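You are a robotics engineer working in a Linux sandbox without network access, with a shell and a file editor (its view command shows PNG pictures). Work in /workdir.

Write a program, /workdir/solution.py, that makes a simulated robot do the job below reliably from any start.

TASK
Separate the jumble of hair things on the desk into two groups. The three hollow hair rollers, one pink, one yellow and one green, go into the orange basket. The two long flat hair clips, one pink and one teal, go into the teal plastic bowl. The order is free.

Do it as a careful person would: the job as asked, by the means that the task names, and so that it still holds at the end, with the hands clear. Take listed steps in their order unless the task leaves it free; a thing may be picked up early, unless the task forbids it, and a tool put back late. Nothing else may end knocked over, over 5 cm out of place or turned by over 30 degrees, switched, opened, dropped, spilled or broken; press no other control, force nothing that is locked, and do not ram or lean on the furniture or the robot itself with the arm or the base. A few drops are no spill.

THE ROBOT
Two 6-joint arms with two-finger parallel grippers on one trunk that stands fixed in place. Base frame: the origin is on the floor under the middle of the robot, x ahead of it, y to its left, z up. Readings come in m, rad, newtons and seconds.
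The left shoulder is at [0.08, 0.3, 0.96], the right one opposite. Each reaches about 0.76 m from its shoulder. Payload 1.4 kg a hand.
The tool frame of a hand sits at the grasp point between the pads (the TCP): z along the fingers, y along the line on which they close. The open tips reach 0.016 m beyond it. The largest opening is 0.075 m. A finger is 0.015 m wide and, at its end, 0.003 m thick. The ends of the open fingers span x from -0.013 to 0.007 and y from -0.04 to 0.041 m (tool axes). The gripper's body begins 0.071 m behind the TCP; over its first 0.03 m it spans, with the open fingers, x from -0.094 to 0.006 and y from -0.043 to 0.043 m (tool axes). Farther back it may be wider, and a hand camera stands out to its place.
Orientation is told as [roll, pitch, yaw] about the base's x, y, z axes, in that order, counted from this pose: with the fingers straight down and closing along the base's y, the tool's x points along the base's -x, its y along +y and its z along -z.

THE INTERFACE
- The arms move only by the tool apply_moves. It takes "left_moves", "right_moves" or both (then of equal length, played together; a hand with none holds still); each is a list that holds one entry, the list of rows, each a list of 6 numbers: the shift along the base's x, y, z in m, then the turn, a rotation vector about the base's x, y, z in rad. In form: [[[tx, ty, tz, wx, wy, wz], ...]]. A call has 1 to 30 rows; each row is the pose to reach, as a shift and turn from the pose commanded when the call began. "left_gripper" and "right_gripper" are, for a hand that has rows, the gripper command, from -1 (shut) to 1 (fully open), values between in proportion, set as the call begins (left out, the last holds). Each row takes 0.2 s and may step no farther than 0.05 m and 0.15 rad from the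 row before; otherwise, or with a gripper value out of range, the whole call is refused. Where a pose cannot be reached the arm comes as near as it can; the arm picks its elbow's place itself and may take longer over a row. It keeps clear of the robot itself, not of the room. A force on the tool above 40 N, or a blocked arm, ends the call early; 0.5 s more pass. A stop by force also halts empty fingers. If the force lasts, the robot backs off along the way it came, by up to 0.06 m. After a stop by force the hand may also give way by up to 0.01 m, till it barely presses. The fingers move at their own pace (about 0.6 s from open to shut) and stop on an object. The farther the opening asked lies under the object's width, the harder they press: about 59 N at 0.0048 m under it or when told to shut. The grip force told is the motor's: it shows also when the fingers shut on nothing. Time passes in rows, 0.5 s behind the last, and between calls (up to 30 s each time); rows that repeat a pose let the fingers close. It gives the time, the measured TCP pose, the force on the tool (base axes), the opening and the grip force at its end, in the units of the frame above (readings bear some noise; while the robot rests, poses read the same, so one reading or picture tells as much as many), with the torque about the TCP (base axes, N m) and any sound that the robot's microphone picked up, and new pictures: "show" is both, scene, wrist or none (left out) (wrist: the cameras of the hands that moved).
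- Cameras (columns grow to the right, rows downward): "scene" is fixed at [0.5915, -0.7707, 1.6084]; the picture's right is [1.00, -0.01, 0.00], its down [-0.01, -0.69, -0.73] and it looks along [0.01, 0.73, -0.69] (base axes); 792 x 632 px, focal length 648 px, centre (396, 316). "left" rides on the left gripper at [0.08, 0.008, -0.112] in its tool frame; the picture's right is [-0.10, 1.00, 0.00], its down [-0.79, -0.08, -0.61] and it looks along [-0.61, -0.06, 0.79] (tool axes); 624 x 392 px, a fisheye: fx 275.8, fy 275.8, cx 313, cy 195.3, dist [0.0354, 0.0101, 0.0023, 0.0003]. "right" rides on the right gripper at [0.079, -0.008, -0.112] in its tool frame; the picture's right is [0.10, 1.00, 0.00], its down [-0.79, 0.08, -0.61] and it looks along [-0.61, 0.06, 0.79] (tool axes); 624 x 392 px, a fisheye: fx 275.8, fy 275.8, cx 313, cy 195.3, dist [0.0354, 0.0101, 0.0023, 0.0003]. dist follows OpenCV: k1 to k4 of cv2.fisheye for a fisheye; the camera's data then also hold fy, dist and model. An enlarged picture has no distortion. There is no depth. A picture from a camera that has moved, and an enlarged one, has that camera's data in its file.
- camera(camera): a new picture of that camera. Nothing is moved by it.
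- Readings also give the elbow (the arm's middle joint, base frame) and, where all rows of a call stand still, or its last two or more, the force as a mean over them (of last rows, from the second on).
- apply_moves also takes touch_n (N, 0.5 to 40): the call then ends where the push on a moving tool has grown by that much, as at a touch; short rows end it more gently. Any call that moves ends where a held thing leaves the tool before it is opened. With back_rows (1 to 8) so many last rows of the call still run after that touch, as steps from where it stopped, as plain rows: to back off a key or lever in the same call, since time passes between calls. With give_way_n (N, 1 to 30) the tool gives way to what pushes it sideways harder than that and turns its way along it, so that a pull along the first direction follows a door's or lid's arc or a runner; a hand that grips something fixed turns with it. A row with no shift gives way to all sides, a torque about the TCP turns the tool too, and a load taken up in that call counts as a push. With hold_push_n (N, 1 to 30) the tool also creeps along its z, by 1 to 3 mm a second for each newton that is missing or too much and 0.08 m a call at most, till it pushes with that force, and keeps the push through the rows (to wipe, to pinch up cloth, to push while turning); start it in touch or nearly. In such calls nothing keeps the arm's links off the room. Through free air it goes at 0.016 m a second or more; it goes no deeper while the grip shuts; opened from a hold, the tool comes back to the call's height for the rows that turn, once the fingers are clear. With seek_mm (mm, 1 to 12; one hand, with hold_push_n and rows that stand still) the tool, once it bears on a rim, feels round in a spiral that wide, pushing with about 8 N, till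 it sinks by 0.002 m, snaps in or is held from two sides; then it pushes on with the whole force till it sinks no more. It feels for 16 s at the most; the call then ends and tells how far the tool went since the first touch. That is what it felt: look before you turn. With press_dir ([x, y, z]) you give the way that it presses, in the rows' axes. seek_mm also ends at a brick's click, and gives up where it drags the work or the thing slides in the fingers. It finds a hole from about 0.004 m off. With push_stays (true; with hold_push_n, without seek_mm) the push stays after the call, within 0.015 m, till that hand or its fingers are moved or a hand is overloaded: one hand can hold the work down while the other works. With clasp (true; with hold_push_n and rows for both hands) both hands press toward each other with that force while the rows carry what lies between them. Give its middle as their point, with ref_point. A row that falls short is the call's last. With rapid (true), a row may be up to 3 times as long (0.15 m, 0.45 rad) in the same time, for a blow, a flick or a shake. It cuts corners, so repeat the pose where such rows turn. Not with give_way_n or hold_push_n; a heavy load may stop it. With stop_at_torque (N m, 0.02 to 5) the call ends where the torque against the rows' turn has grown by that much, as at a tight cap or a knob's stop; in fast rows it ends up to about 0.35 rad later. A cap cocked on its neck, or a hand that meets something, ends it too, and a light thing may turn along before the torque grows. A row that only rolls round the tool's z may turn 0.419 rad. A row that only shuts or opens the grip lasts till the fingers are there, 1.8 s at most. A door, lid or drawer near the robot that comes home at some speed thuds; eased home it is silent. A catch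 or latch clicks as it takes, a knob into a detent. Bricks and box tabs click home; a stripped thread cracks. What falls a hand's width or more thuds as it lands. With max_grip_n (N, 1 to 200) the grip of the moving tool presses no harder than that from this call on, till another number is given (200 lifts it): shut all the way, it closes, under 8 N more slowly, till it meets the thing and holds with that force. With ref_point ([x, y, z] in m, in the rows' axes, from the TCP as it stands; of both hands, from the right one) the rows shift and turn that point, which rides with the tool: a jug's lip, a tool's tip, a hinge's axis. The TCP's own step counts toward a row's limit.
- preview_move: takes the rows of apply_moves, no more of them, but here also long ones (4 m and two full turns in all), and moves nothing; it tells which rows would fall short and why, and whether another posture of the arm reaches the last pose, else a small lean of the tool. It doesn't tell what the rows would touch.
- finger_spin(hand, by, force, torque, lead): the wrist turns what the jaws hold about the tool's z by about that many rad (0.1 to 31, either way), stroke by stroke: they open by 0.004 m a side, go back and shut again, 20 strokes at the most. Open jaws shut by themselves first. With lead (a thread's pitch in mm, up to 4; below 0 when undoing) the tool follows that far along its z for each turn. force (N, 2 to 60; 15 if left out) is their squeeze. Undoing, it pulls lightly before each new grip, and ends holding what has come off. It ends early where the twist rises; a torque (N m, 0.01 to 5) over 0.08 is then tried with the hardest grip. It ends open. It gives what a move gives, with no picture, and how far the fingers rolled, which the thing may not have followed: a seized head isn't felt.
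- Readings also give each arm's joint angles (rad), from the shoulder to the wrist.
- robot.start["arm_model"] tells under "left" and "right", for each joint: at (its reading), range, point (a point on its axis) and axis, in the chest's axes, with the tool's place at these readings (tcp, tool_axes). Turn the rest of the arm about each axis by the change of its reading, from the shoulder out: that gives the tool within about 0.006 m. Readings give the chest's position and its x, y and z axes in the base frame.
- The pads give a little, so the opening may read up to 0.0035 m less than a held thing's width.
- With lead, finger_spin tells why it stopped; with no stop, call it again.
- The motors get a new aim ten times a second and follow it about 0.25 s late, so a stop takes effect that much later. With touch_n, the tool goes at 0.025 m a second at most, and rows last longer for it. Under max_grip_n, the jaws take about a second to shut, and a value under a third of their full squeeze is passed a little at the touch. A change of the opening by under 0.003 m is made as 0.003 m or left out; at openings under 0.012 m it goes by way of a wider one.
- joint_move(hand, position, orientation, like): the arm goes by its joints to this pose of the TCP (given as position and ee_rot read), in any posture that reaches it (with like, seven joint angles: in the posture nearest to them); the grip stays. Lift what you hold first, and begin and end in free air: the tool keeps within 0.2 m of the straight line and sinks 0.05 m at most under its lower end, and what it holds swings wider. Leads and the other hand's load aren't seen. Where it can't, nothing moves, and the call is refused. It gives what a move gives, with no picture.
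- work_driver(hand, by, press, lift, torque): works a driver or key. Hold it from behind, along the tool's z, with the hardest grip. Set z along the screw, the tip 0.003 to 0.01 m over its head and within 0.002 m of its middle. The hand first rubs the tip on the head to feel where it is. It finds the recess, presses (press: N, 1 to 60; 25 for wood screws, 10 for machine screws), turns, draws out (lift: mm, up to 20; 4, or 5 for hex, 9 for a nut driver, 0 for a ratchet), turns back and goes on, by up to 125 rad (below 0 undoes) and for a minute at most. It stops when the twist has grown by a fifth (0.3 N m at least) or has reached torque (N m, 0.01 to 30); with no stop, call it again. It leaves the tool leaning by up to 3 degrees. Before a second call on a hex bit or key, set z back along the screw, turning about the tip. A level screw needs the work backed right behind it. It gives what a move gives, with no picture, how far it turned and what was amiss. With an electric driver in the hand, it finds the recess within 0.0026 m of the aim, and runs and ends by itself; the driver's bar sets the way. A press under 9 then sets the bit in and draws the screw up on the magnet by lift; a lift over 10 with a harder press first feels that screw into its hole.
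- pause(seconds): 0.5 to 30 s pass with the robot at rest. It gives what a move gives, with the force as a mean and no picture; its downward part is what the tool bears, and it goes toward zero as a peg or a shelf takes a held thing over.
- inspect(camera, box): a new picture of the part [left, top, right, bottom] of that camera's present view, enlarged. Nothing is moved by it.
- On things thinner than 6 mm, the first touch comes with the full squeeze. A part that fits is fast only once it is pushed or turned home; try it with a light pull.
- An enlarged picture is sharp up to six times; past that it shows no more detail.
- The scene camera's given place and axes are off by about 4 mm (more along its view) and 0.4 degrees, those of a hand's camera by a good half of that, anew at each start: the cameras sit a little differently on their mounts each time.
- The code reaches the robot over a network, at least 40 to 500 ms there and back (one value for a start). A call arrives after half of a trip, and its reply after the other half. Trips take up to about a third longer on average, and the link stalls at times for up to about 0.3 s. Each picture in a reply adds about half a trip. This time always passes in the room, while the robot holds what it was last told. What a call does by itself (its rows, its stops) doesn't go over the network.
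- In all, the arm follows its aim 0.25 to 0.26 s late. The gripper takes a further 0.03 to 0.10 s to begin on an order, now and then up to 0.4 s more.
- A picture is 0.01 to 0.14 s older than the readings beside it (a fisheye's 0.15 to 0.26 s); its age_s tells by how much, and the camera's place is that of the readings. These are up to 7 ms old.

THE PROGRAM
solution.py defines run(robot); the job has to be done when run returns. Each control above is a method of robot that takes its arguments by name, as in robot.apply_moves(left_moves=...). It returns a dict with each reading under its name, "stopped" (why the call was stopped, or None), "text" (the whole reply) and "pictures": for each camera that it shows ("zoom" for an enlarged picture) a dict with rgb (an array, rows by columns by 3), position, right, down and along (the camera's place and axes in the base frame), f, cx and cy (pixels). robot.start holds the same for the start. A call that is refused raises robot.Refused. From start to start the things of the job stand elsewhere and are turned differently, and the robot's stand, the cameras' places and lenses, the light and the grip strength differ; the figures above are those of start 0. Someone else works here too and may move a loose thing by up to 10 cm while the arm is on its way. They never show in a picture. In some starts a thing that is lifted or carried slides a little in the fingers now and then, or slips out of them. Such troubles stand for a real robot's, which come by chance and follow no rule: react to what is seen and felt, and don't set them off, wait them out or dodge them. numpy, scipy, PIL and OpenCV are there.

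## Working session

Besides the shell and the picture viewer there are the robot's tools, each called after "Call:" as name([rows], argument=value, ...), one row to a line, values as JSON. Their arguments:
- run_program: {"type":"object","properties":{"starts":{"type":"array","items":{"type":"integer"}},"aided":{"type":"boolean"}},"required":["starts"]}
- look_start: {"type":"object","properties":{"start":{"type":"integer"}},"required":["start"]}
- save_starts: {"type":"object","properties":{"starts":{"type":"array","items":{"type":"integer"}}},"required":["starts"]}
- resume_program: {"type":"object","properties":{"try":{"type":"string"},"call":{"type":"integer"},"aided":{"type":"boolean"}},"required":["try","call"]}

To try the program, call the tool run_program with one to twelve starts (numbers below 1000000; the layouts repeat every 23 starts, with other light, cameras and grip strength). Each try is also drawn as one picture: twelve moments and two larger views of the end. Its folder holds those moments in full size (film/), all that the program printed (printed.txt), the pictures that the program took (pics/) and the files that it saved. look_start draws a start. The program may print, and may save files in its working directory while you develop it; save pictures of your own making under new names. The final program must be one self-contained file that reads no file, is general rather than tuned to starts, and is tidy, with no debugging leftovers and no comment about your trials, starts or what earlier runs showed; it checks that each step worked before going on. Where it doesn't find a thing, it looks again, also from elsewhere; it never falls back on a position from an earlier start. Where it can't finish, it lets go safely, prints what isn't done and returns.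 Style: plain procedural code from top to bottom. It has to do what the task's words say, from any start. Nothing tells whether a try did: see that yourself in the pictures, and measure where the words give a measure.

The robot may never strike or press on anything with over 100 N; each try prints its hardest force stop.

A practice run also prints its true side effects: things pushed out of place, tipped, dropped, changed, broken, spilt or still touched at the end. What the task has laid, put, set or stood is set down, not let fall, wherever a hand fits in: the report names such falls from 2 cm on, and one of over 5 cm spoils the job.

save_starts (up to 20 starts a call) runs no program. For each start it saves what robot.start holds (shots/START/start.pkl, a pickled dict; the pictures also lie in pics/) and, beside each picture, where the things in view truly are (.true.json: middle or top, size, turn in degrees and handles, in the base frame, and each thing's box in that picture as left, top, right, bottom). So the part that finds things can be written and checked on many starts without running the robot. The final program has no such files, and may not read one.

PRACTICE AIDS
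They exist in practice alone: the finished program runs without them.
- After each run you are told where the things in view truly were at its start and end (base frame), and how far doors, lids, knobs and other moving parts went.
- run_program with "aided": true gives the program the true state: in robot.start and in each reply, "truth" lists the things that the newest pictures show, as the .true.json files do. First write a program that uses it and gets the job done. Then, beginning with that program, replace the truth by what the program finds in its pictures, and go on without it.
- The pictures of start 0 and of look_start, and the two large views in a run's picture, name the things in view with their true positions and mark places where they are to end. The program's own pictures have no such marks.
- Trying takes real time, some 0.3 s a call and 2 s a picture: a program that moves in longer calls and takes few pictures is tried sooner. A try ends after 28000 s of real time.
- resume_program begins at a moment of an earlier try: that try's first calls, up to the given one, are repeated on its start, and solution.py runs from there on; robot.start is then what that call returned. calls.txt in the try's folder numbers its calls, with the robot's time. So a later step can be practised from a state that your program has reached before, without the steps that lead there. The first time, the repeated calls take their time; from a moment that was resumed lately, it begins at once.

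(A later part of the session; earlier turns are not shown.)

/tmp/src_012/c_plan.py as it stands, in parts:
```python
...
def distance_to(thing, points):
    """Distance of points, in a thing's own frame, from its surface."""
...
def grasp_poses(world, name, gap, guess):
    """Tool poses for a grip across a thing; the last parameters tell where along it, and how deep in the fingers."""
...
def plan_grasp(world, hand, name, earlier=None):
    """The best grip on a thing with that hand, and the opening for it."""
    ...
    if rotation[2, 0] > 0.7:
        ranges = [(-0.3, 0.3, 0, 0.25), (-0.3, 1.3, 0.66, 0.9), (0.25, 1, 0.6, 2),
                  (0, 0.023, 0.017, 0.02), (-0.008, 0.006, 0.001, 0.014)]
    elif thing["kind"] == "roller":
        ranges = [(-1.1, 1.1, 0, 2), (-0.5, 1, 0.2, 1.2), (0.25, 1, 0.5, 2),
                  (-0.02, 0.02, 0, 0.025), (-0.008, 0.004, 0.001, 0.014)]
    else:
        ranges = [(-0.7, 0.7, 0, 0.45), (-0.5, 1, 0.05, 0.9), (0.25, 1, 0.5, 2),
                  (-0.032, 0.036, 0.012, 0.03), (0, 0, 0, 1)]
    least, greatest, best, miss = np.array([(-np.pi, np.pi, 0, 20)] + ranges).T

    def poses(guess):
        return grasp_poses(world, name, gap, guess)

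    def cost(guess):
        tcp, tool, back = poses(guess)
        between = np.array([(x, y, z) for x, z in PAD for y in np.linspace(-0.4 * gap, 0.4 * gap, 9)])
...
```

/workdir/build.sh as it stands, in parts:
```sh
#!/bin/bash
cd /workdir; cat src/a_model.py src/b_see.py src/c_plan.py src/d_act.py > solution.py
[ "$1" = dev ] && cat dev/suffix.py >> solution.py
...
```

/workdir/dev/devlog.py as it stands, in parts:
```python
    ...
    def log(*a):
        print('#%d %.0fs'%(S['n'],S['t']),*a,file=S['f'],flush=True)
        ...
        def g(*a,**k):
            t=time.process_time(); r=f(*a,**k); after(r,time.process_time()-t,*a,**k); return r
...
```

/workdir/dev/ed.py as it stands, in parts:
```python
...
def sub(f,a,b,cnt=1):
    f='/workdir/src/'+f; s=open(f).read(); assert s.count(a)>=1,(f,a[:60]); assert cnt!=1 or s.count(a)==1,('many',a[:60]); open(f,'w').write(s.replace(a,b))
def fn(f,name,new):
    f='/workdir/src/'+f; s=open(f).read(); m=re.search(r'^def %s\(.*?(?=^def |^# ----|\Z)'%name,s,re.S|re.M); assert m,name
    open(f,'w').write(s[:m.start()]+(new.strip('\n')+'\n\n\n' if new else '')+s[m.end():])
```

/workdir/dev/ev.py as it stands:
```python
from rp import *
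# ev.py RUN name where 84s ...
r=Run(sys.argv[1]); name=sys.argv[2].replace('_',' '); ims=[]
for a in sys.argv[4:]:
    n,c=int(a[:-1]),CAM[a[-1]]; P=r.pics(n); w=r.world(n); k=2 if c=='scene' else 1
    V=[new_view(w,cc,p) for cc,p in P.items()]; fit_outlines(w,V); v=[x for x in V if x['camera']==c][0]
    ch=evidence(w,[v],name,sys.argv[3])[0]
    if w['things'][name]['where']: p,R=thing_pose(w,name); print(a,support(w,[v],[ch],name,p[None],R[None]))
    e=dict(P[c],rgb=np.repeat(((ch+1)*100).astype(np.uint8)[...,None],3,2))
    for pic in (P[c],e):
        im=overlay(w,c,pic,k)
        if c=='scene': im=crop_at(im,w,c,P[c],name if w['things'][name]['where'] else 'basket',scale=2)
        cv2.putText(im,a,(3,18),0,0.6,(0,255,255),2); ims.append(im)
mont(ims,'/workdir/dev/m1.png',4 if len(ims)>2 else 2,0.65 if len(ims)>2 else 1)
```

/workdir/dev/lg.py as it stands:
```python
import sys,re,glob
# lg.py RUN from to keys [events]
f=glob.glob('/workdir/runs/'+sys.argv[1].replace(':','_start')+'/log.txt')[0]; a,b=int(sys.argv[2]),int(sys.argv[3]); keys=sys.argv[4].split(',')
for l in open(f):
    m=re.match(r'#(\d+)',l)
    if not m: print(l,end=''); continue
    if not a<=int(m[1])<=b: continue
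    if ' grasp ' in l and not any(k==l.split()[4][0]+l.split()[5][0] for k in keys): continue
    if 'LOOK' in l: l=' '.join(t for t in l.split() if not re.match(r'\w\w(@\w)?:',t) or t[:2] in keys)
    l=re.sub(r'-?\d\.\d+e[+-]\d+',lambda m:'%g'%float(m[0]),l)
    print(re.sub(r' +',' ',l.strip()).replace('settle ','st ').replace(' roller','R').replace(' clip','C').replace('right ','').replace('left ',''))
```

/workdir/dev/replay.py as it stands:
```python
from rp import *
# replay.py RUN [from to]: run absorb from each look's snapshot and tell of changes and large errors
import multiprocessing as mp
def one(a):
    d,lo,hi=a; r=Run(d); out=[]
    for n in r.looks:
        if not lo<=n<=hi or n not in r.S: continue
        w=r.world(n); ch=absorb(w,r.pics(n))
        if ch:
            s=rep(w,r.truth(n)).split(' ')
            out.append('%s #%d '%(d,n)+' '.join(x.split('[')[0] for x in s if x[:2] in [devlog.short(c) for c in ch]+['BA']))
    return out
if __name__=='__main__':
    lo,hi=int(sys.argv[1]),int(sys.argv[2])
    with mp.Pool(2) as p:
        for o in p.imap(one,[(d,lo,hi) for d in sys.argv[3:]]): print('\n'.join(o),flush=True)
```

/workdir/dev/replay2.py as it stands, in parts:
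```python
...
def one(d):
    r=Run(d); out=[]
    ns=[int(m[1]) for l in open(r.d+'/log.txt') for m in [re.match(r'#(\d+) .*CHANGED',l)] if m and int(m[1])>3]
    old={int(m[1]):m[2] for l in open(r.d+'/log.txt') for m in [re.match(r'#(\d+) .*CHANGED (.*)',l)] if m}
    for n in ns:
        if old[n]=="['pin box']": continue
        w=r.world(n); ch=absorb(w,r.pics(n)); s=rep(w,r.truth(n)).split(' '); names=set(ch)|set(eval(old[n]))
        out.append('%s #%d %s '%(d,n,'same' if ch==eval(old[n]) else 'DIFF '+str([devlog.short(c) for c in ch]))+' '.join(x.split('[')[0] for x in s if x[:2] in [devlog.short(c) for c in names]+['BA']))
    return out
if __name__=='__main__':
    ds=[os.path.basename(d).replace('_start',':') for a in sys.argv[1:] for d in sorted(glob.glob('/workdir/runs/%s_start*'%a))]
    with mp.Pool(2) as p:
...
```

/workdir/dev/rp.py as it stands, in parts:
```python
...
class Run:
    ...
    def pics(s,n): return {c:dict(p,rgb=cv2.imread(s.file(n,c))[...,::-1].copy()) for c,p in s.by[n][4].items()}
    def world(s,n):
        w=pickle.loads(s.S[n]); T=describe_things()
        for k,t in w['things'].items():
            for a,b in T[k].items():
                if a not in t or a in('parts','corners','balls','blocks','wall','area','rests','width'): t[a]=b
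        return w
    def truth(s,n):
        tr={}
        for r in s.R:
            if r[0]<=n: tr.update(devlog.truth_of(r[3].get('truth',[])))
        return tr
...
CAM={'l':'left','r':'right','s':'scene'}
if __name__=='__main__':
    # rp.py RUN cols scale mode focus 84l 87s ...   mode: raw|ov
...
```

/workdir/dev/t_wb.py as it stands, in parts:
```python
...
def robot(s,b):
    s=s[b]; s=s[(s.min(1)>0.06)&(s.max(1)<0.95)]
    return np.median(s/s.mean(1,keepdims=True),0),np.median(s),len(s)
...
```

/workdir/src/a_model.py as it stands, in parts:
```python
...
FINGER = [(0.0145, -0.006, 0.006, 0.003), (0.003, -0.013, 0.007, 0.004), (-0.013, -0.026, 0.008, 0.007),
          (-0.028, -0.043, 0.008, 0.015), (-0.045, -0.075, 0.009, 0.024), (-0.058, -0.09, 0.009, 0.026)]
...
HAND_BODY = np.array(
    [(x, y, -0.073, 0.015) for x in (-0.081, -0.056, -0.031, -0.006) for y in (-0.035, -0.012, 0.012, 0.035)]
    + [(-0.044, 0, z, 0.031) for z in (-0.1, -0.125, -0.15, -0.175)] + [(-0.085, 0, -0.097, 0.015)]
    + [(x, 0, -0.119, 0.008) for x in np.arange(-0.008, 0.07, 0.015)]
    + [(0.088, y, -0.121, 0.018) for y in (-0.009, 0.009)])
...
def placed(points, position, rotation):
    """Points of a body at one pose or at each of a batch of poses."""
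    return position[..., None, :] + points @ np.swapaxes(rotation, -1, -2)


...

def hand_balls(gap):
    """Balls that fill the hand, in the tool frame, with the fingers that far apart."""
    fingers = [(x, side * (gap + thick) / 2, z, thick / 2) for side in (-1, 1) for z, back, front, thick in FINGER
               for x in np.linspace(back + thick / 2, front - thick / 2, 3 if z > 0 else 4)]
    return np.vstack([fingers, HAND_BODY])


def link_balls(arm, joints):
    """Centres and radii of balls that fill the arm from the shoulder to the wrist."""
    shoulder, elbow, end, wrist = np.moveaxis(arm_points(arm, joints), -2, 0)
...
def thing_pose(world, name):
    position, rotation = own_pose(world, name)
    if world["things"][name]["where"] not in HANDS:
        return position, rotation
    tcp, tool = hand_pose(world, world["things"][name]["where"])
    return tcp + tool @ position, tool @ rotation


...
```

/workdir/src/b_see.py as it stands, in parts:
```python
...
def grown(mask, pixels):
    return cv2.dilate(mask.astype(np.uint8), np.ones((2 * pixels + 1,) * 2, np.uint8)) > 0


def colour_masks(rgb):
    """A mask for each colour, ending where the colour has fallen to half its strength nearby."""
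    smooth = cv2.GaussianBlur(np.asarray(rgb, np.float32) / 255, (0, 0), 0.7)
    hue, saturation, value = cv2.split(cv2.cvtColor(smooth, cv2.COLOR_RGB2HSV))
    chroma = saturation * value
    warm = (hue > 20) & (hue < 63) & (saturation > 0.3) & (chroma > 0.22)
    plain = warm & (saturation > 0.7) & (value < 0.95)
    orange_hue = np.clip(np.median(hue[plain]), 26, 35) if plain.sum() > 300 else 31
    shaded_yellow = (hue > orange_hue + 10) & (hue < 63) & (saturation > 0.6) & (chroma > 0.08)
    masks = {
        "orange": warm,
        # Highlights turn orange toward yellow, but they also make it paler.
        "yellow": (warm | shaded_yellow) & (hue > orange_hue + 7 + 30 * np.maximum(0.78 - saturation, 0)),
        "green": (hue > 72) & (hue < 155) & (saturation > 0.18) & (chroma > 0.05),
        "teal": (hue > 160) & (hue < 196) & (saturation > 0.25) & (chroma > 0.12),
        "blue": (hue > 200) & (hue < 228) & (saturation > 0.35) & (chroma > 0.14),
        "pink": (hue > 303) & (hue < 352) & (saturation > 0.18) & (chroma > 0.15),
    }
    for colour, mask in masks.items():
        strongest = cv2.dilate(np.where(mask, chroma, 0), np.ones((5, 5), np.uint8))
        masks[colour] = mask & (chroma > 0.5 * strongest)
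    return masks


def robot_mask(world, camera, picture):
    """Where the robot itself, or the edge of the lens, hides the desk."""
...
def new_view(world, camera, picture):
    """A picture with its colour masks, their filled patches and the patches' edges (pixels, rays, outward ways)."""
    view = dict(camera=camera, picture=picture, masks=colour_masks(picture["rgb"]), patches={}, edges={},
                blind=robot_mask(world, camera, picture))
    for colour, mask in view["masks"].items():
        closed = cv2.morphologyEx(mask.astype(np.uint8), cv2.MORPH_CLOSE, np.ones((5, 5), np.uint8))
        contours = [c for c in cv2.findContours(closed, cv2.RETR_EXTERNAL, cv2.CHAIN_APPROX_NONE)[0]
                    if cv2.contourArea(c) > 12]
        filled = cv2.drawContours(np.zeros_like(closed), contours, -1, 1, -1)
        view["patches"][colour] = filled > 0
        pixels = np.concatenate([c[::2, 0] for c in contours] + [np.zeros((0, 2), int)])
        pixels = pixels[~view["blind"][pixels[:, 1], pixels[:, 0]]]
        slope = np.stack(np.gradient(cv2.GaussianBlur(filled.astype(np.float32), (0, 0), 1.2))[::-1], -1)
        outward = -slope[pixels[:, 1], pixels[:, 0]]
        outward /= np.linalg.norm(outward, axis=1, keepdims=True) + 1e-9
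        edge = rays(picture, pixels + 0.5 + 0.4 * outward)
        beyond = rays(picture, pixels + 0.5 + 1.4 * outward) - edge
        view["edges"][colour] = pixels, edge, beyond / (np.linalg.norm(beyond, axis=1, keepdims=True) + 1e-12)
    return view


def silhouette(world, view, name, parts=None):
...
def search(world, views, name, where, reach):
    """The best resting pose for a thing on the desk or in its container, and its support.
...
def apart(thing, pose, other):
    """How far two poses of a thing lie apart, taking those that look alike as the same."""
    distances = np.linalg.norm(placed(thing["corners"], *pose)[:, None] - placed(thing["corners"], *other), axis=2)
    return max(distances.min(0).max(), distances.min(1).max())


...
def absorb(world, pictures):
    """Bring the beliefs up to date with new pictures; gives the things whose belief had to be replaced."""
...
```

```bash
cd /workdir; python3 dev/rp.py 013:102 3 0.75 pre pink_clip 87r 95r 97r 87s 95s 97s; python3 - <<'E'
import sys; sys.path.insert(0,'/workdir/dev')
from rp import *
r=Run('013:102')
for n in range(86,100):
    x=r.by[n]; t=r.truth(n); print(n,x[3]['right_position'],x[3]['right_ft_force'],x[3]['right_finger_gap'],[(np.round(t[k][0],3).tolist(),round(np.degrees(t[k][1])),t[k][2]) for k in('pink clip','teal clip')])
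E
```

```text
86 [0.5212, -0.2838, 0.8825] [5.0, 1.4, 1.7] 0.0329 [([0.516, -0.257, 0.85], -91, 0), ([0.532, -0.22, 0.85], -92, 0)]
87 [0.5209, -0.2843, 0.8819] [1.7, 1.0, 1.2] 0.0329 [([0.516, -0.257, 0.85], -91, 0), ([0.532, -0.22, 0.85], -92, 0)]
88 [0.5222, -0.2841, 0.8619] [-0.3, 0.2, 2.0] 0.0329 [([0.516, -0.257, 0.85], -91, 0), ([0.532, -0.22, 0.85], -92, 0)]
89 [0.522, -0.2841, 0.861] [3.9, 1.6, 4.4] 0.0329 [([0.516, -0.257, 0.85], -91, 0), ([0.532, -0.22, 0.85], -92, 0)]
90 [0.522, -0.2843, 0.8608] [3.3, 1.9, 5.6] 0.0329 [([0.516, -0.257, 0.85], -91, 0), ([0.532, -0.22, 0.85], -92, 0)]
91 [0.5219, -0.2841, 0.8607] [5.2, 1.3, 6.2] 0.0329 [([0.516, -0.257, 0.85], -91, 0), ([0.532, -0.22, 0.85], -92, 0)]
92 [0.5218, -0.2842, 0.8608] [-0.9, 0.2, 4.9] 0.0329 [([0.516, -0.257, 0.85], -91, 0), ([0.532, -0.22, 0.85], -92, 0)]
93 [0.5188, -0.2847, 0.8599] [1.7, 0.5, 3.4] 0.0122 [([0.516, -0.257, 0.85], -91, 0), ([0.532, -0.22, 0.85], -92, 0)]
94 [0.512, -0.2861, 0.8869] [-1.7, -0.8, -1.6] 0.0122 [([0.516, -0.257, 0.85], -91, 0), ([0.532, -0.22, 0.85], -92, 0)]
95 [0.512, -0.2861, 0.8869] [0.0, 1.0, -3.3] 0.0122 [([0.511, -0.257, 0.877], -91, 1), ([0.547, -0.23, 0.872], -126, 46)]
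96 [0.5028, -0.3075, 0.9743] [-6.1, 0.4, -2.2] 0.0122 [([0.514, -0.279, 0.97], -112, 11), ([0.558, -0.267, 0.974], -148, 45)]
97 [0.5025, -0.3078, 0.9743] [-4.4, 0.3, -2.3] 0.0122 [([0.514, -0.279, 0.969], -112, 11), ([0.557, -0.267, 0.974], -148, 45)]
98 [0.5138, -0.395, 0.9218] [3.9, -0.5, 1.0] 0.0122 [([0.541, -0.378, 0.919], -150, 13), ([0.583, -0.395, 0.919], 176, 35)]
99 [0.5137, -0.395, 0.9215] [-1.0, 1.2, 0.4] 0.0122 [([0.541, -0.378, 0.919], -150, 13), ([0.583, -0.395, 0.919], 176, 35)]
```

View /workdir/dev/m1.png

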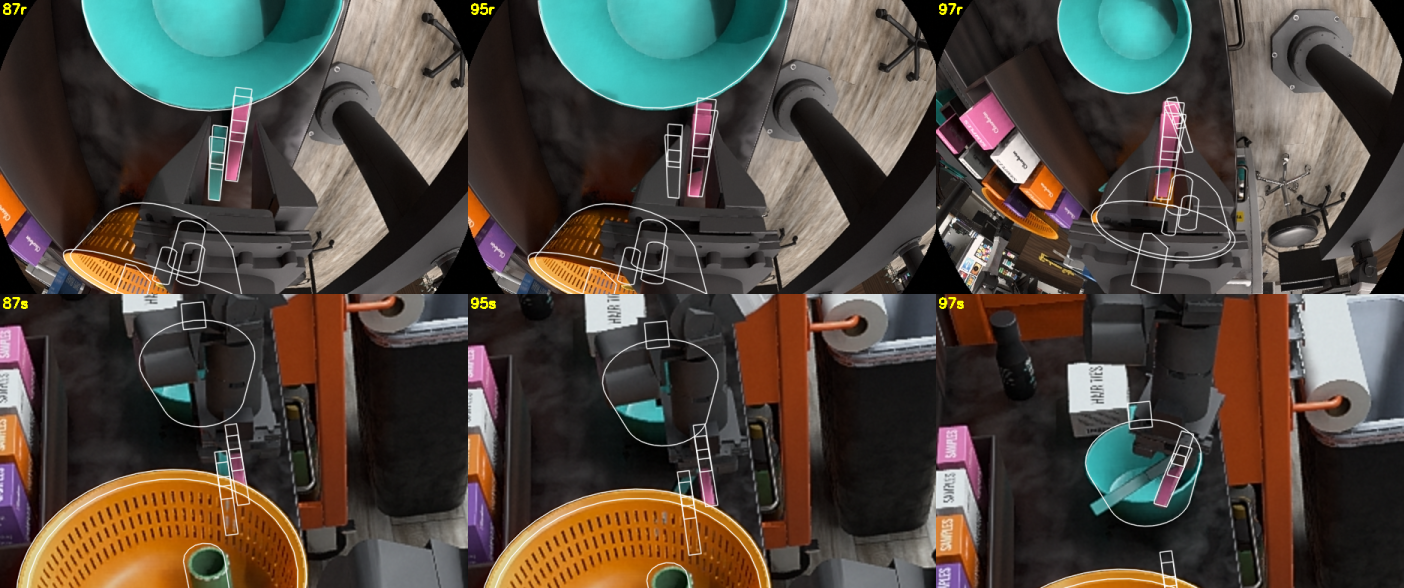

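```bash
cd /workdir/dev && cat > t_clip.py <<'E'
from rp import *
import re, multiprocessing as mp
def dense(gap):
    F=np.array(FINGER)[::-1]; o=[]
    for z in np.arange(-0.058,0.0146,0.0015):
        b,f,t=(np.interp(z,F[:,0],F[:,k]) for k in (1,2,3))
        for s in(-1,1):
            for x in np.linspace(b+t/2,f-t/2,8): o.append((x,s*(gap+t)/2,z,t/2))
    return np.array(o)
def room(w,name,p,balls):
    return 1e3*(distance_to(w['things'][name],(placed(balls[:,:3],p['tcp'],p['tool'])-thing_pose(w,name)[0])@thing_pose(w,name)[1])-balls[:,3]).min()
def one(d):
    r=Run(d); L=open(r.d+'/log.txt').read().split('\n')
    i=[k for k,l in enumerate(L) if 'tol1.5' in l][0]; l=[x for x in L[:i] if ' grasp ' in x][-1]
    n=int(l.split()[0][1:]); name=' '.join(l.split()[4:6]); gap=int(re.search(r'gap(\d+)',l)[1])/1e3; g=np.array(l.split('[')[1][:-1].split(),float)
    other='teal clip' if name=='pink clip' else 'pink clip'
    w=r.world(n); absorb(w,r.pics(n))
    if not w['things'][other]['where']: return d+' none'
    n2=[m for m in r.looks if m>n][:3][-1]; mv=np.linalg.norm(r.truth(n2)[other][0]-r.truth(n)[other][0])*1e3
    t,R,b=grasp_poses(w,name,gap,g[None]); old=dict(tcp=t[0],tool=R[0]); new=plan_grasp(w,'right',name)
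    f=lambda p,gap:'other %4.1f bowl %4.1f'%(room(w,other,p,dense(gap)),room(w,'bowl',p,np.vstack([dense(gap),HAND_BODY])))
    return '%-8s %s moved %3.0f | old %s %s | new %.2f g%.0f %s %s'%(d,name[0],mv,np.round(g[[1,2,4]],3),f(old,gap),new['cost'],new['gap']*1e3,np.round(new['guess'][[1,2,4]],3),f(new,new['gap']))
if __name__=='__main__':
    np.set_printoptions(suppress=True)
    ds=[os.path.basename(d).replace('_start',':') for a in sys.argv[1:] for d in sorted(glob.glob('/workdir/runs/%s_start*'%a))]
    with mp.Pool(2) as p:
        for o in p.imap(one,ds): print(o,flush=True)
E
python3 - <<'E'
import sys; sys.path.insert(0,'/workdir/dev')
from ed import *
fn('a_model.py','hand_balls','''
def hand_balls(gap):
    """Balls that fill the hand, in the tool frame, with the fingers that far apart."""
    steps = [0, 0.5, 1, 1.25, 1.5, 1.75, 2, 2.5, 3, 3.5, 4, 5]
    sections = zip(*[np.interp(steps, range(len(FINGER)), column) for column in zip(*FINGER)])
    fingers = [(x, side * (gap + thick) / 2, z, thick / 2) for z, back, front, thick in sections for side in (-1, 1)
               for x in np.linspace(back + thick / 2, front - thick / 2, 3 if z > -0.01 else 4)]
    return np.vstack([fingers, HAND_BODY])
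''')
sub('c_plan.py','(-0.032, 0.036, 0.012, 0.03)','(-0.032, 0.041, 0.014, 0.042)')
sub('b_see.py','''def colour_masks(rgb):
    """A mask for each colour, ending where the colour has fallen to half its strength nearby."""
    smooth = cv2.GaussianBlur(np.asarray(rgb, np.float32) / 255, (0, 0), 0.7)
    hue, saturation, value = cv2.split(cv2.cvtColor(smooth, cv2.COLOR_RGB2HSV))
''','''def balanced(rgb, robot):
    """A picture, smoothed and rid of the colour cast that shows on the grey robot. Clipped channels stay clipped."""
    smooth = cv2.GaussianBlur(np.asarray(rgb, np.float32) / 255, (0, 0), 0.7)
    grey = smooth[robot & (smooth.min(2) > 0.04) & (smooth.max(2) < 0.95)][::7]
    cast = np.median(grey / grey.mean(1, keepdims=True), axis=0) if len(grey) > 100 else 1
    return np.minimum(smooth * cast ** (smooth ** 12 - 1), 1)


def colour_masks(rgb):
    """A mask for each colour, ending where the colour has fallen to half its strength nearby."""
    hue, saturation, value = cv2.split(cv2.cvtColor(rgb, cv2.COLOR_RGB2HSV))
''')
sub('b_see.py','np.clip(np.median(hue[plain]), 26, 35) if plain.sum() > 300 else 31','np.clip(np.median(hue[plain]), 28, 35) if plain.sum() > 300 else 32')
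sub('b_see.py','(hue > 72) & (hue < 155)','(hue > 72) & (hue < 152)')
sub('b_see.py','(hue > 160) & (hue < 196)','(hue > 158) & (hue < 196)')
sub('b_see.py','''    view = dict(camera=camera, picture=picture, masks=colour_masks(picture["rgb"]), patches={}, edges={},
                blind=robot_mask(world, camera, picture))
''','''    blind = robot_mask(world, camera, picture)
    view = dict(camera=camera, picture=picture, blind=blind, masks=colour_masks(balanced(picture["rgb"], blind)),
                patches={}, edges={})
''')
E
python3 t_clip.py 010 013
```

```text
010:15   p moved  12 | old [-0.105 -0.062  0.031] other  2.8 bowl 13.8 | new 0.60 g33 [-0.098 -0.021  0.034] other  5.5 bowl  9.0
010:16   p moved  12 | old [-0.111  0.031  0.031] other  3.0 bowl 14.4 | new 0.49 g33 [-0.093  0.148  0.032] other  5.4 bowl  7.9
010:17   p moved   2 | old [-0.043 -0.039  0.031] other  1.3 bowl 13.0 | new 0.53 g33 [-0.117  0.089  0.031] other  5.4 bowl  7.2
010:18   p moved   3 | old [-0.074  0.074  0.029] other -0.0 bowl 12.0 | new 0.60 g33 [-0.111  0.089  0.034] other  5.1 bowl  6.6
010:19   p moved   5 | old [-0.088  0.016  0.029] other -1.0 bowl 13.9 | new 0.66 g33 [-0.122  0.056  0.035] other  5.2 bowl  6.4
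010:20   p moved  18 | old [-0.113 -0.007  0.029] other -0.7 bowl 15.6 | new 0.62 g33 [-0.107  0.073  0.034] other  5.0 bowl  6.4
010:21   p moved   7 | old [-0.236  0.145  0.028] other  6.0 bowl 11.7 | new 0.67 g33 [-0.229  0.157  0.027] other  5.4 bowl 11.7
010:22   p moved   0 | old [-0.098  0.021  0.029] other -0.8 bowl 13.2 | new 0.68 g33 [-0.136  0.057  0.034] other  5.2 bowl  6.4
010:23   p moved   1 | old [-0.268  0.194  0.028] other  5.3 bowl 39.7 | new 0.74 g33 [-0.265  0.176  0.029] other  5.3 bowl 40.0
010:24   p moved   0 | old [-0.03   0.11   0.031] other  3.5 bowl 14.9 | new 0.42 g33 [-0.065  0.208  0.03 ] other  5.4 bowl 13.4
010:26   p moved   8 | old [-0.063 -0.044  0.03 ] other  1.1 bowl 62.9 | new 0.34 g33 [0.034 0.039 0.027] other  5.5 bowl 15.3
010:38   p moved   4 | old [-0.102 -0.026  0.029] other  1.0 bowl 16.2 | new 0.54 g33 [-0.104  0.109  0.032] other  5.8 bowl  7.2
013:101  p moved   0 | old [-0.034  0.134  0.029] other  0.6 bowl 35.2 | new 0.48 g33 [-0.063  0.228  0.032] other  5.8 bowl 27.4
013:102  p moved 195 | old [-0.067 -0.019  0.029] other  0.1 bowl 16.4 | new 0.53 g33 [-0.085  0.092  0.033] other  5.8 bowl  7.3
013:103  p moved  29 | old [-0.118 -0.062  0.029] other -0.1 bowl 14.5 | new 0.75 g33 [-0.167 -0.024  0.034] other  5.5 bowl  7.9
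013:104  p moved   4 | old [-0.109 -0.056  0.029] other -0.8 bowl 16.3 | new 0.67 g33 [-0.128  0.037  0.035] other  5.5 bowl  6.9
013:105  p moved   1 | old [-0.03   0.107  0.03 ] other  3.0 bowl 12.6 | new 0.41 g33 [-0.058  0.174  0.03 ] other  5.4 bowl  9.8
013:106  p moved   1 | old [-0.044  0.142  0.029] other  1.4 bowl 42.2 | new 0.46 g33 [-0.063  0.236  0.031] other  5.8 bowl 34.3
013:107  p moved  10 | old [-0.106 -0.094  0.032] other  2.6 bowl 13.7 | new 0.63 g33 [-0.111 -0.024  0.034] other  5.5 bowl  8.5
013:108  p moved   2 | old [-0.658  0.095  0.008] other  8.0 bowl  4.8 | new 3.80 g33 [-0.7    0.363 -0.004] other  7.9 bowl  6.3
013:109  p moved   7 | old [-0.092 -0.073  0.029] other  0.1 bowl 16.4 | new 0.63 g33 [-0.102  0.013  0.034] other  5.5 bowl  7.7
013:110  p moved   0 | old [-0.093  0.027  0.029] other -0.2 bowl 13.6 | new 0.63 g33 [-0.116  0.07   0.034] other  5.4 bowl  6.6
013:111  p moved   5 | old [-0.066  0.024  0.029] other -0.6 bowl 15.5 | new 0.55 g33 [-0.08   0.083  0.035] other  5.5 bowl  7.1
013:112  p moved   2 | old [-0.124 -0.048  0.03 ] other -0.3 bowl 14.3 | new 0.73 g33 [-0.141  0.039  0.034] other  5.1 bowl  6.4
```

```bash
cd /workdir; python3 dev/lg.py 013:106 2 66 BA,pr,gr | grep -v "path\|C \|yellowR" | cut -c1-150 | sed -n '1,4p;8,50p'; cd dev; python3 replay.py 0 140 013:108 013:106 | cut -c1-200
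```

```text
#2 7s LOOK srl 6.5 BA:0,-4,-1[2.2/2.3] pr:0,-5,1[0.8/1.9] gr:2,-5,0 CHANGED ['pinkR', 'greenR', 'pinkC']
#3 14s LOOK srl 6.0 BA:1,-4,-1[2.2/2.3] pr:0,-6,1[2.8/3.4] gr:2,-5,0[1.3/1.5]
#3 14s grasp pinkR 0.21 gap52 [ 0.379 -0.029 0.893 0.583 0.018 0. ]
#3 14s grasp greenR 0.25 gap56 [-0.846 -0.011 0.936 0.564 0.018 0. ]
#6 37s grasp pinkR 0.21 gap52 [ 0.396 -0.029 0.894 0.552 0.018 0. ]
#8 44s LOOK sr 2.6 BA:1,-3,-1[1.5/1.6] pr:1,-4,1[1.6/1.9] gr:1,-4,0[0.3/0.4]
#8 44s grasp pinkR 0.21 gap52 [ 0.407 -0.028 0.894 0.552 0.018 0. ]
#9 48s truth moved basket [ 0. 31. 0.]
#10 49s LOOK sr 2.6 BA:0,-4,0[1.0/1.5] pr:1,-5,1[1.3/1.4] gr:3,-4,1[0.2/0.4] CHANGED ['basket']
#11 53s LOOK sr 1.9 BA:0,-4,0[1.4/1.5] pr:1,-5,1[1.3/1.4] gr:4,-3,1[0.3/0.3]
#11 53s grasp pinkR 1.00 gap52 [ 0.011 -0.039 1.151 0.662 0.022 -0.003]
#13 59s LOOK sr 1.4 BA:0,-4,0[1.3/1.5] pr:1,-6,1[1.0/1.1] gr:4,-3,1[0.1/0.2]
#13 59s grasp pinkR 1.00 gap52 [ 0.006 -0.039 1.152 0.662 0.022 -0.003]
#15 63s st True tol4.0 at [0.545 0.118 0.918] miss [1.8 1.5 3.3] 1.1deg F [0.5, 0.2, 2.7]
#16 64s LOOK sr 1.5 BA:0,-4,0[1.1/1.5] pr:3,-6,1[1.0/1.2] gr:5,-3,1[0.0/0.0]
#16 64s grasp pinkR 1.10 gap52 [-0.015 -0.039 1.157 0.661 0.022 -0.003]
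#18 68s st True tol3.0 at [0.555 0.117 0.896] miss [ 1.4 0.9 -1.1] 0.3deg F [1.4, 3.3, 0.0]
#19 70s gap 0.0 -> 35.0 16.7
#21 73s LOOK sr 1.5 BA:1,-5,0[1.1/1.5] pr@H:3,-2,5/t4(2) gr:5,-3,1[-0.0/0.0]
#21 73s PICK pinkR True
#21 73s release pinkR 0.68 [ 2.057 -0.617 -0.078 0.584 0.026 -0.048 0.004]
#23 79s LOOK sr 1.9 BA:1,-4,0[0.9/1.0] pr@H:1,-4,1/t20(15) gr:5,-2,1[0.1/0.1]
#23 79s release pinkR 0.82 [ 2.062 -0.61 -0.067 0.583 0.027 -0.049 0.004]
#25 84s LOOK sr 1.7 BA:1,-4,0[1.2/1.3] pr@H:4,-3,1/t46(43) gr:5,-2,1[0.0/0.0]
#25 84s release pinkR 0.76 [ 2.068 -0.609 -0.059 0.583 0.027 -0.049 0.004]
#27 89s LOOK sr 1.1 BA:1,-3,0[1.4/1.5] pr@H:4,0,-2/t58(53) gr:5,-2,1[0.0/0.0]
#27 89s release pinkR 0.75 [ 2.077 -0.609 -0.053 0.583 0.027 -0.05 0.004]
#29 94s LOOK sr 1.6 BA:1,-4,0[1.3/1.4] pr@H:2,0,-3/t78(73) gr:5,-2,1[0.0/0.0]
#29 94s release pinkR 0.75 [ 2.083 -0.609 -0.049 0.583 0.027 -0.05 0.004]
#30 97s st True tol4.0 at [ 0.646 -0.07 0.901] miss [-1.5 -1.3 0.8] 0.6deg F [2.0, 1.4, 1.0]
#31 98s LOOK sr 1.4 BA:1,-3,0[1.2/1.4] pr@H:2,0,-3/t78(73) gr:5,-2,1[0.0/0.0]
#31 98s release pinkR 0.74 [ 2.088 -0.609 -0.044 0.583 0.027 -0.05 0.004]
#32 100s st True tol3.0 at [ 0.65 -0.069 0.882] miss [1.1 1.1 2.4] 0.4deg F [1.5, 0.1, 1.4]
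#33 102s truth moved pinkR [ 24. 31. -17.]
#33 102s gap 48.0 -> 48.2 0.0
#34 103s PLACE pinkR goal
#34 103s grasp greenR 0.83 gap56 [-1.148 0.025 1.135 0.439 0.021 -0.003]
#36 118s gap 60.0 -> 60.0 0.0
#38 120s LOOK sl 2.8 BA:1,-3,0[1.4/1.6] pr@G:1,-3,-4/t90(90)[-0.5/0.4] gr:3,-3,1[1.1/1.3] CHANGED ['pinkR']
#40 126s LOOK sl 1.5 BA:2,-3,0[1.1/1.3] pr@G:1,-3,-4/t90(90)[0.9/1.0] gr:2,-4,1[1.2/1.3]
#41 129s st True tol4.0 at [0.568 0.329 0.912] miss [1.5 0.8 0.3] 0.3deg F [-0.3, -1.4, 1.6]
#42 130s LOOK sl 1.6 BA:2,-3,0[1.0/1.2] pr@G:1,-3,-4/t90(90)[0.9/1.0] gr:2,-4,1[1.2/1.3]
#43 133s st True tol3.0 at [0.574 0.33 0.888] miss [0.4 0.1 0.1] 0.3deg F [1.1, -0.1, 2.0]
#44 136s gap 0.0 -> 28.5 16.2
#46 139s LOOK sl 1.6 BA:2,-3,0[1.0/1.2] pr@G:1,-3,-4/t90(90)[0.9/1.0] gr:1,-4,1[1.2/1.3]
#48 144s LOOK sl 1.1 BA:2,-4,0[1.3/1.5] pr@G:1,-3,-4/t90(90)[0.9/1.0] gr:2,-3,1[1.1/1.3]
#50 148s LOOK sl 1.6 BA:2,-3,0[1.5/1.6] pr@G:1,-3,-4/t90(90)[1.5/1.7] gr:2,-2,1[1.0/1.2]
013:108 #2 BA:3,6,0 BO:3,10,0/0 tc:5,8,0/0
013:108 #5 BA:4,6,0 tc:9,5,0/2
013:108 #6 BA:4,8,0 pc:6,4,0/-7
013:108 #9 BA:3,4,0 BO:3,8,0/0
013:108 #10 BA:5,3,0 BO:5,6,0/-0
013:108 #92 BA:3,5,-1 tc:6,12,0/-0
013:108 #94 BA:3,5,-1 tc:11,14,0/7
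013:108 #100 BA:3,5,-1 tc:4,15,0/0
013:108 #102 BA:2,6,-1 BO:1,11,0/0 tc:3,10,0/0
013:108 #105 BA:1,6,-1 tc:4,3,0/5
013:108 #111 BA:3,7,-1 pc:3,3,0/1 tc:3,5,0/2
013:108 #112 BA:2,7,-1 tc:2,5,0/2
013:108 #114 BA:3,6,-1 tc:4,9,0/3
013:108 #116 BA:3,6,-1 tc:5,9,0/2
013:108 #135 BA:3,6,-1 tc:7,10,-4/5/t0(162)
013:108 #138 BA:2,6,0 tc:6,11,-5/4/t0(162)
013:106 #2 BA:0,-4,-1 pr:0,-5,0 gr:1,-4,0 pc:1,-2,0/1
013:106 #10 BA:0,-4,0
013:106 #38 BA:1,-4,0 pr@G:2,-3,-4/t90(90)
013:106 #67 BA:2,-3,-1 gr:10,-26,0
013:106 #70 BA:2,-3,-1 PB:2,-3,0/-2
013:106 #95 BA:2,-2,-1 gr@G:-1,13,-20/t90(26)
```

```bash
cd /workdir; python3 dev/lg.py 013:106 62 100 PB,gr | grep -v "path\|C \|yellowR" | cut -c1-150; python3 dev/rp.py 013:106 3 0.75 ov green_roller 67l 67s 70l 70s 72l 76l 2>&1 | cut -c1-10
```

```text
#63 183s LOOK sl 1.4 PB:2,-5,0/-2[6.4/8.6] gr:7,-4,1[0.0/0.1]
#63 183s grasp greenR 1.02 gap56 [-1.116 -0.002 1.152 0.328 0.02 -0.005]
#65 187s LOOK sl 1.5 PB:2,-5,0/-2[9.2/11.1] gr:5,-5,1[0.4/0.4]
#65 187s grasp greenR 1.04 gap56 [-1.135 -0.001 1.152 0.328 0.02 -0.005]
#67 192s LOOK sl 1.7 PB:1,-5,0/-2[8.1/10.5] gr:9,-25,0[0.6/1.1] CHANGED ['greenR']
#68 194s LOOK sl 1.3 PB:1,-4,0/-2[8.1/10.5] gr:10,-24,0[1.0/1.1]
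#68 194s grasp greenR 3.53 gap56 [-1.303 0.162 1.195 0.634 0.018 -0.008]
#70 199s LOOK sl 1.6 PB:2,-3,0/-2[4.4/6.9] gr:7,-19,1[1.1/1.2] CHANGED ['pin box']
#70 199s grasp greenR 2.39 gap56 [-1.278 0.156 1.179 0.633 0.018 -0.008]
#72 204s st True tol4.0 at [0.671 0.118 0.916] miss [-0.8 0.1 -3. ] 0.6deg F [-1.7, 0.2, -2.0]
#73 204s LOOK sl 1.5 PB:1,-3,0/-2[3.8/6.4] gr:8,-19,1[1.0/1.1]
#73 204s grasp greenR 2.31 gap56 [-1.281 0.156 1.178 0.631 0.018 -0.008]
#75 209s st True tol3.0 at [0.675 0.109 0.894] miss [ 0.2 -0.3 -1.5] 0.5deg F [-1.1, 0.5, 2.3]
#76 211s gap 0.0 -> 36.6 17.4
#78 214s LOOK sl 1.5 PB:1,-3,0/-2[4.2/6.6] gr@H:9,-17,1/t7(6)
#78 214s PICK greenR True
#78 214s release greenR 0.92 [-0.009 -0.357 0.691 0.543 -0.049 -0.035 0.004]
#80 220s LOOK sl 1.4 PB:3,-4,0/-1[9.5/11.5] gr@H:8,-11,-6/t16(14)
#80 220s release greenR 0.96 [-0.007 -0.36 0.696 0.542 -0.049 -0.035 0.004]
#82 224s LOOK sl 1.2 PB:2,-4,0/-2[10.6/12.8] gr@H:5,-6,-1/t20(18)
#82 224s release greenR 1.07 [ 0.025 -0.365 0.702 0.543 -0.049 -0.035 0.004]
#84 228s LOOK sl 1.1 PB:3,-3,0/-2[9.7/12.7] gr@H:6,-5,-1/t21(20)
#84 228s release greenR 1.03 [ 0.046 -0.368 0.706 0.543 -0.05 -0.035 0.004]
#86 232s LOOK sl 1.4 PB:2,-4,0/-2[5.1/6.7] gr@H:7,-2,-2/t34(33)
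#86 232s release greenR 1.02 [ 0.037 -0.367 0.708 0.544 -0.05 -0.034 0.004]
#87 236s st True tol4.0 at [ 0.582 -0.059 0.916] miss [-0. 2.2 2.7] 0.6deg F [-6.5, 4.3, 0.9]
#88 236s LOOK sl 1.8 PB:2,-4,0/-2[4.0/5.6] gr@H:8,-2,0/t35(34)
#88 236s release greenR 1.02 [ 0.035 -0.368 0.709 0.544 -0.05 -0.034 0.004]
#89 240s st True tol3.0 at [ 0.588 -0.061 0.897] miss [-0.2 -1.2 -0.5] 0.1deg F [3.8, -3.1, 1.4]
#90 241s gap 52.0 -> 51.5 0.1
#91 243s PLACE greenR goal
#93 256s gap 33.0 -> 33.1 0.0
#95 260s LOOK sr 2.4 PB:2,-4,0/-2[2.4/3.5] gr@G:-1,11,-20/t90(26)[-0.2/0.4] CHANGED ['greenR']
#97 265s LOOK sr 1.6 PB:2,-4,0/-2[4.0/5.3] gr@G:-1,11,-20/t90(26)[0.7/0.9]
#100 270s st True tol4.0 at [ 0.531 -0.303 0.885] miss [-0.4 0.4 0.4] 0.4deg F [6.6, -0.1, 0.5]
67l ['gree
67s ['gree
70l ['pin 
70s ['pin 
Traceback 
  File "/w
    n,c=in
          
  File "/w
    w=pick
          
KeyError: 
```

View /workdir/dev/m1.png

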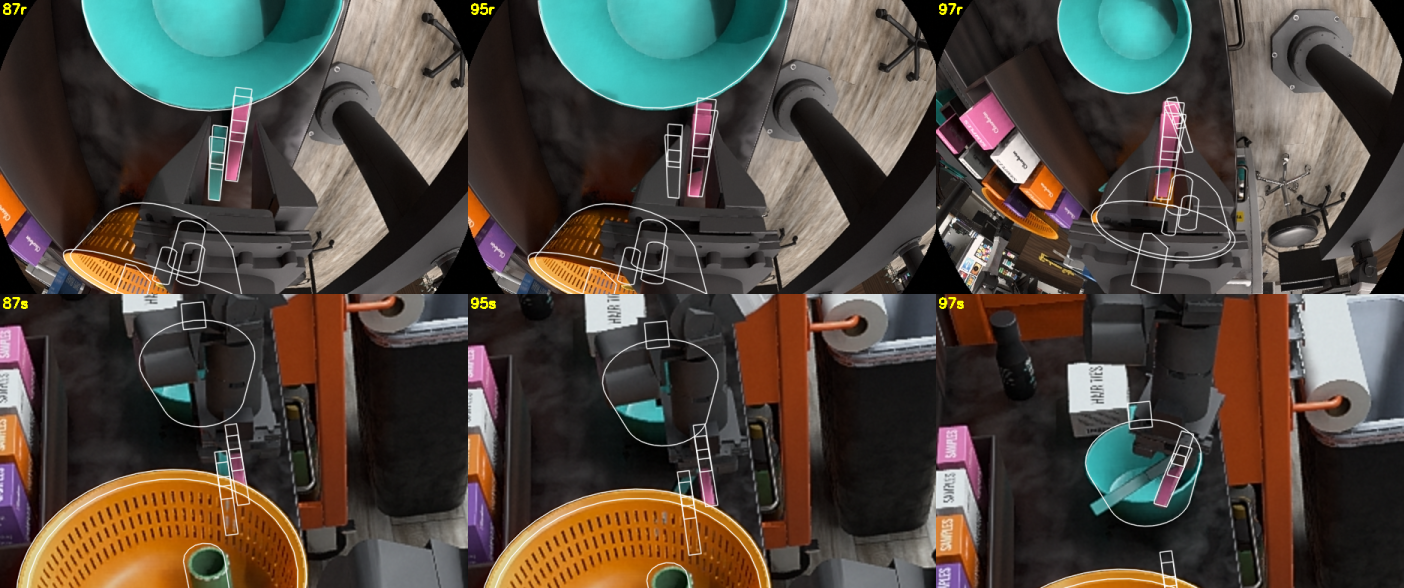

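```bash
cd /workdir; python3 dev/ev.py 013:106 green_roller desk 65l 67l 70l 73l; python3 - <<'E'
import sys; sys.path.insert(0,'/workdir/dev')
from rp import *
r=Run('013:106')
for n in (67,):
    w=r.world(n); P=r.pics(n); v=new_view(w,'left',P['left']); m=silhouette(w,v,'green roller')
    h,s,val=cv2.split(cv2.cvtColor(balanced(P['left']['rgb'],v['blind']),cv2.COLOR_RGB2HSV)); q=[10,30,50,70,90]
    for mm in (m&v['patches']['green'],m&~v['patches']['green'],grown(m,12)&~grown(m,5)):
        print(n,mm.sum(),'hue',np.percentile(h[mm],q).round(0),'sat',np.percentile(s[mm],q).round(2),'chroma',np.percentile((s*val)[mm],q).round(3))
E
```

```text
65l (array([0.3853133]), array([0.4357416]))
67l (array([0.6800398]), array([1.15229958]))
70l (array([0.65733757]), array([1.09033369]))
73l (array([1.0460833]), array([1.10627297]))
67 4752 hue [123. 125. 127. 132. 144.] sat [0.33 0.34 0.35 0.37 0.42] chroma [0.069 0.074 0.089 0.112 0.143]
67 1598 hue [ 18. 100. 137. 156. 165.] sat [0.07 0.13 0.2  0.35 0.46] chroma [0.009 0.02  0.036 0.051 0.071]
67 2926 hue [ 12.  17.  28.  31. 100.] sat [0.16 0.22 0.42 0.71 0.87] chroma [0.015 0.027 0.055 0.138 0.21 ]
```

View /workdir/dev/m1.png

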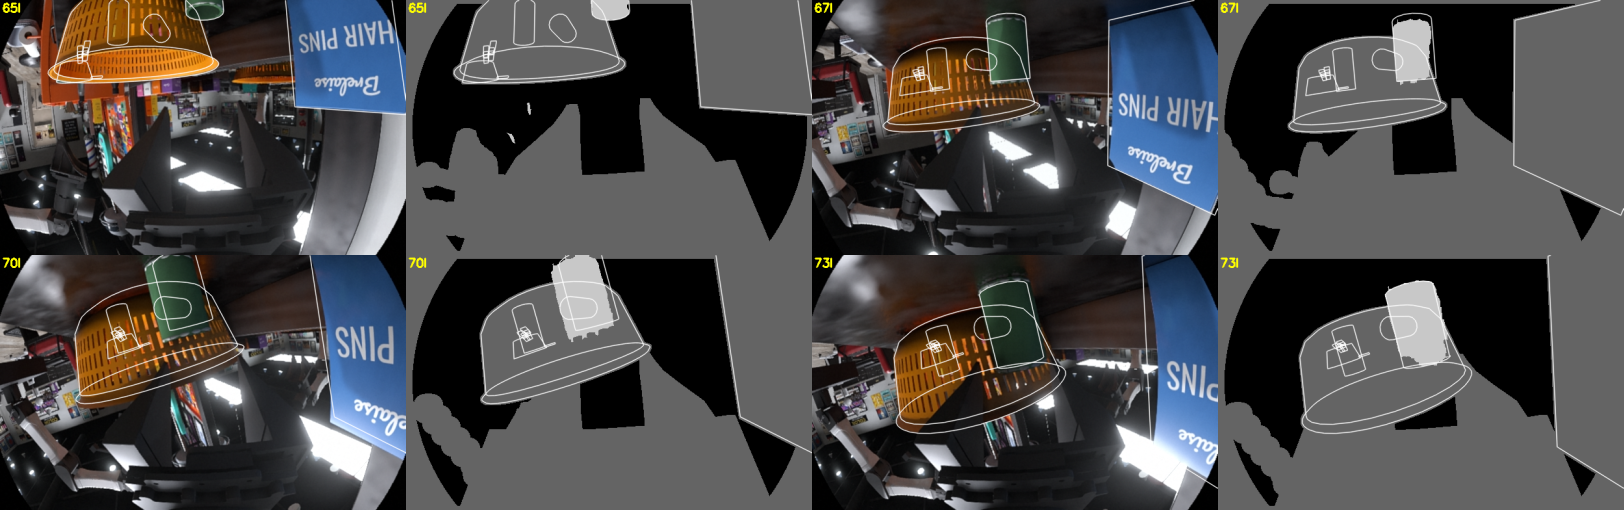

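Call:
save_starts(starts=[300,301,302,303,304,305,306,307,308,309,310,311,312,313,314,315,316,317,318,319])

```text
shots/300: start.pkl, pics/000_scene.true.json, pics/000_right.true.json, pics/000_left.true.json
shots/301: start.pkl, pics/000_scene.true.json, pics/000_right.true.json, pics/000_left.true.json
shots/302: start.pkl, pics/000_scene.true.json, pics/000_right.true.json, pics/000_left.true.json
shots/303: start.pkl, pics/000_scene.true.json, pics/000_right.true.json, pics/000_left.true.json
shots/304: start.pkl, pics/000_scene.true.json, pics/000_right.true.json, pics/000_left.true.json
shots/305: start.pkl, pics/000_scene.true.json, pics/000_right.true.json, pics/000_left.true.json
shots/306: start.pkl, pics/000_scene.true.json, pics/000_right.true.json, pics/000_left.true.json
shots/307: start.pkl, pics/000_scene.true.json, pics/000_right.true.json, pics/000_left.true.json
shots/308: start.pkl, pics/000_scene.true.json, pics/000_right.true.json, pics/000_left.true.json
shots/309: start.pkl, pics/000_scene.true.json, pics/000_right.true.json, pics/000_left.true.json
shots/310: start.pkl, pics/000_scene.true.json, pics/000_right.true.json, pics/000_left.true.json
shots/311: start.pkl, pics/000_scene.true.json, pics/000_right.true.json, pics/000_left.true.json
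shots/312: start.pkl, pics/000_scene.true.json, pics/000_right.true.json, pics/000_left.true.json
shots/313: start.pkl, pics/000_scene.true.json, pics/000_right.true.json, pics/000_left.true.json
shots/314: start.pkl, pics/000_scene.true.json, pics/000_right.true.json, pics/000_left.true.json
shots/315: start.pkl, pics/000_scene.true.json, pics/000_right.true.json, pics/000_left.true.json
shots/316: start.pkl, pics/000_scene.true.json, pics/000_right.true.json, pics/000_left.true.json
shots/317: start.pkl, pics/000_scene.true.json, pics/000_right.true.json, pics/000_left.true.json
shots/318: start.pkl, pics/000_scene.true.json, pics/000_right.true.json, pics/000_left.true.json
shots/319: start.pkl, pics/000_scene.true.json, pics/000_right.true.json, pics/000_left.true.json
```

Call:
save_starts(starts=[320,321,322,323,324,325,326,327,328,329,330,331,332,333,334,335,336,337,338,339])

```text
shots/320: start.pkl, pics/000_scene.true.json, pics/000_right.true.json, pics/000_left.true.json
shots/321: start.pkl, pics/000_scene.true.json, pics/000_right.true.json, pics/000_left.true.json
shots/322: start.pkl, pics/000_scene.true.json, pics/000_right.true.json, pics/000_left.true.json
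shots/323: start.pkl, pics/000_scene.true.json, pics/000_right.true.json, pics/000_left.true.json
shots/324: start.pkl, pics/000_scene.true.json, pics/000_right.true.json, pics/000_left.true.json
shots/325: start.pkl, pics/000_scene.true.json, pics/000_right.true.json, pics/000_left.true.json
shots/326: start.pkl, pics/000_scene.true.json, pics/000_right.true.json, pics/000_left.true.json
shots/327: start.pkl, pics/000_scene.true.json, pics/000_right.true.json, pics/000_left.true.json
shots/328: start.pkl, pics/000_scene.true.json, pics/000_right.true.json, pics/000_left.true.json
shots/329: start.pkl, pics/000_scene.true.json, pics/000_right.true.json, pics/000_left.true.json
shots/330: start.pkl, pics/000_scene.true.json, pics/000_right.true.json, pics/000_left.true.json
shots/331: start.pkl, pics/000_scene.true.json, pics/000_right.true.json, pics/000_left.true.json
shots/332: start.pkl, pics/000_scene.true.json, pics/000_right.true.json, pics/000_left.true.json
shots/333: start.pkl, pics/000_scene.true.json, pics/000_right.true.json, pics/000_left.true.json
shots/334: start.pkl, pics/000_scene.true.json, pics/000_right.true.json, pics/000_left.true.json
shots/335: start.pkl, pics/000_scene.true.json, pics/000_right.true.json, pics/000_left.true.json
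shots/336: start.pkl, pics/000_scene.true.json, pics/000_right.true.json, pics/000_left.true.json
shots/337: start.pkl, pics/000_scene.true.json, pics/000_right.true.json, pics/000_left.true.json
shots/338: start.pkl, pics/000_scene.true.json, pics/000_right.true.json, pics/000_left.true.json
shots/339: start.pkl, pics/000_scene.true.json, pics/000_right.true.json, pics/000_left.true.json
```

Call:
save_starts(starts=[340,341,342,343,344,345,346,347,348,349,350,351,352,353,354,355,356,357,358,359])

```text
shots/340: start.pkl, pics/000_scene.true.json, pics/000_right.true.json, pics/000_left.true.json
shots/341: start.pkl, pics/000_scene.true.json, pics/000_right.true.json, pics/000_left.true.json
shots/342: start.pkl, pics/000_scene.true.json, pics/000_right.true.json, pics/000_left.true.json
shots/343: start.pkl, pics/000_scene.true.json, pics/000_right.true.json, pics/000_left.true.json
shots/344: start.pkl, pics/000_scene.true.json, pics/000_right.true.json, pics/000_left.true.json
shots/345: start.pkl, pics/000_scene.true.json, pics/000_right.true.json, pics/000_left.true.json
shots/346: start.pkl, pics/000_scene.true.json, pics/000_right.true.json, pics/000_left.true.json
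shots/347: start.pkl, pics/000_scene.true.json, pics/000_right.true.json, pics/000_left.true.json
shots/348: start.pkl, pics/000_scene.true.json, pics/000_right.true.json, pics/000_left.true.json
shots/349: start.pkl, pics/000_scene.true.json, pics/000_right.true.json, pics/000_left.true.json
shots/350: start.pkl, pics/000_scene.true.json, pics/000_right.true.json, pics/000_left.true.json
shots/351: start.pkl, pics/000_scene.true.json, pics/000_right.true.json, pics/000_left.true.json
shots/352: start.pkl, pics/000_scene.true.json, pics/000_right.true.json, pics/000_left.true.json
shots/353: start.pkl, pics/000_scene.true.json, pics/000_right.true.json, pics/000_left.true.json
shots/354: start.pkl, pics/000_scene.true.json, pics/000_right.true.json, pics/000_left.true.json
shots/355: start.pkl, pics/000_scene.true.json, pics/000_right.true.json, pics/000_left.true.json
shots/356: start.pkl, pics/000_scene.true.json, pics/000_right.true.json, pics/000_left.true.json
shots/357: start.pkl, pics/000_scene.true.json, pics/000_right.true.json, pics/000_left.true.json
shots/358: start.pkl, pics/000_scene.true.json, pics/000_right.true.json, pics/000_left.true.json
shots/359: start.pkl, pics/000_scene.true.json, pics/000_right.true.json, pics/000_left.true.json
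```

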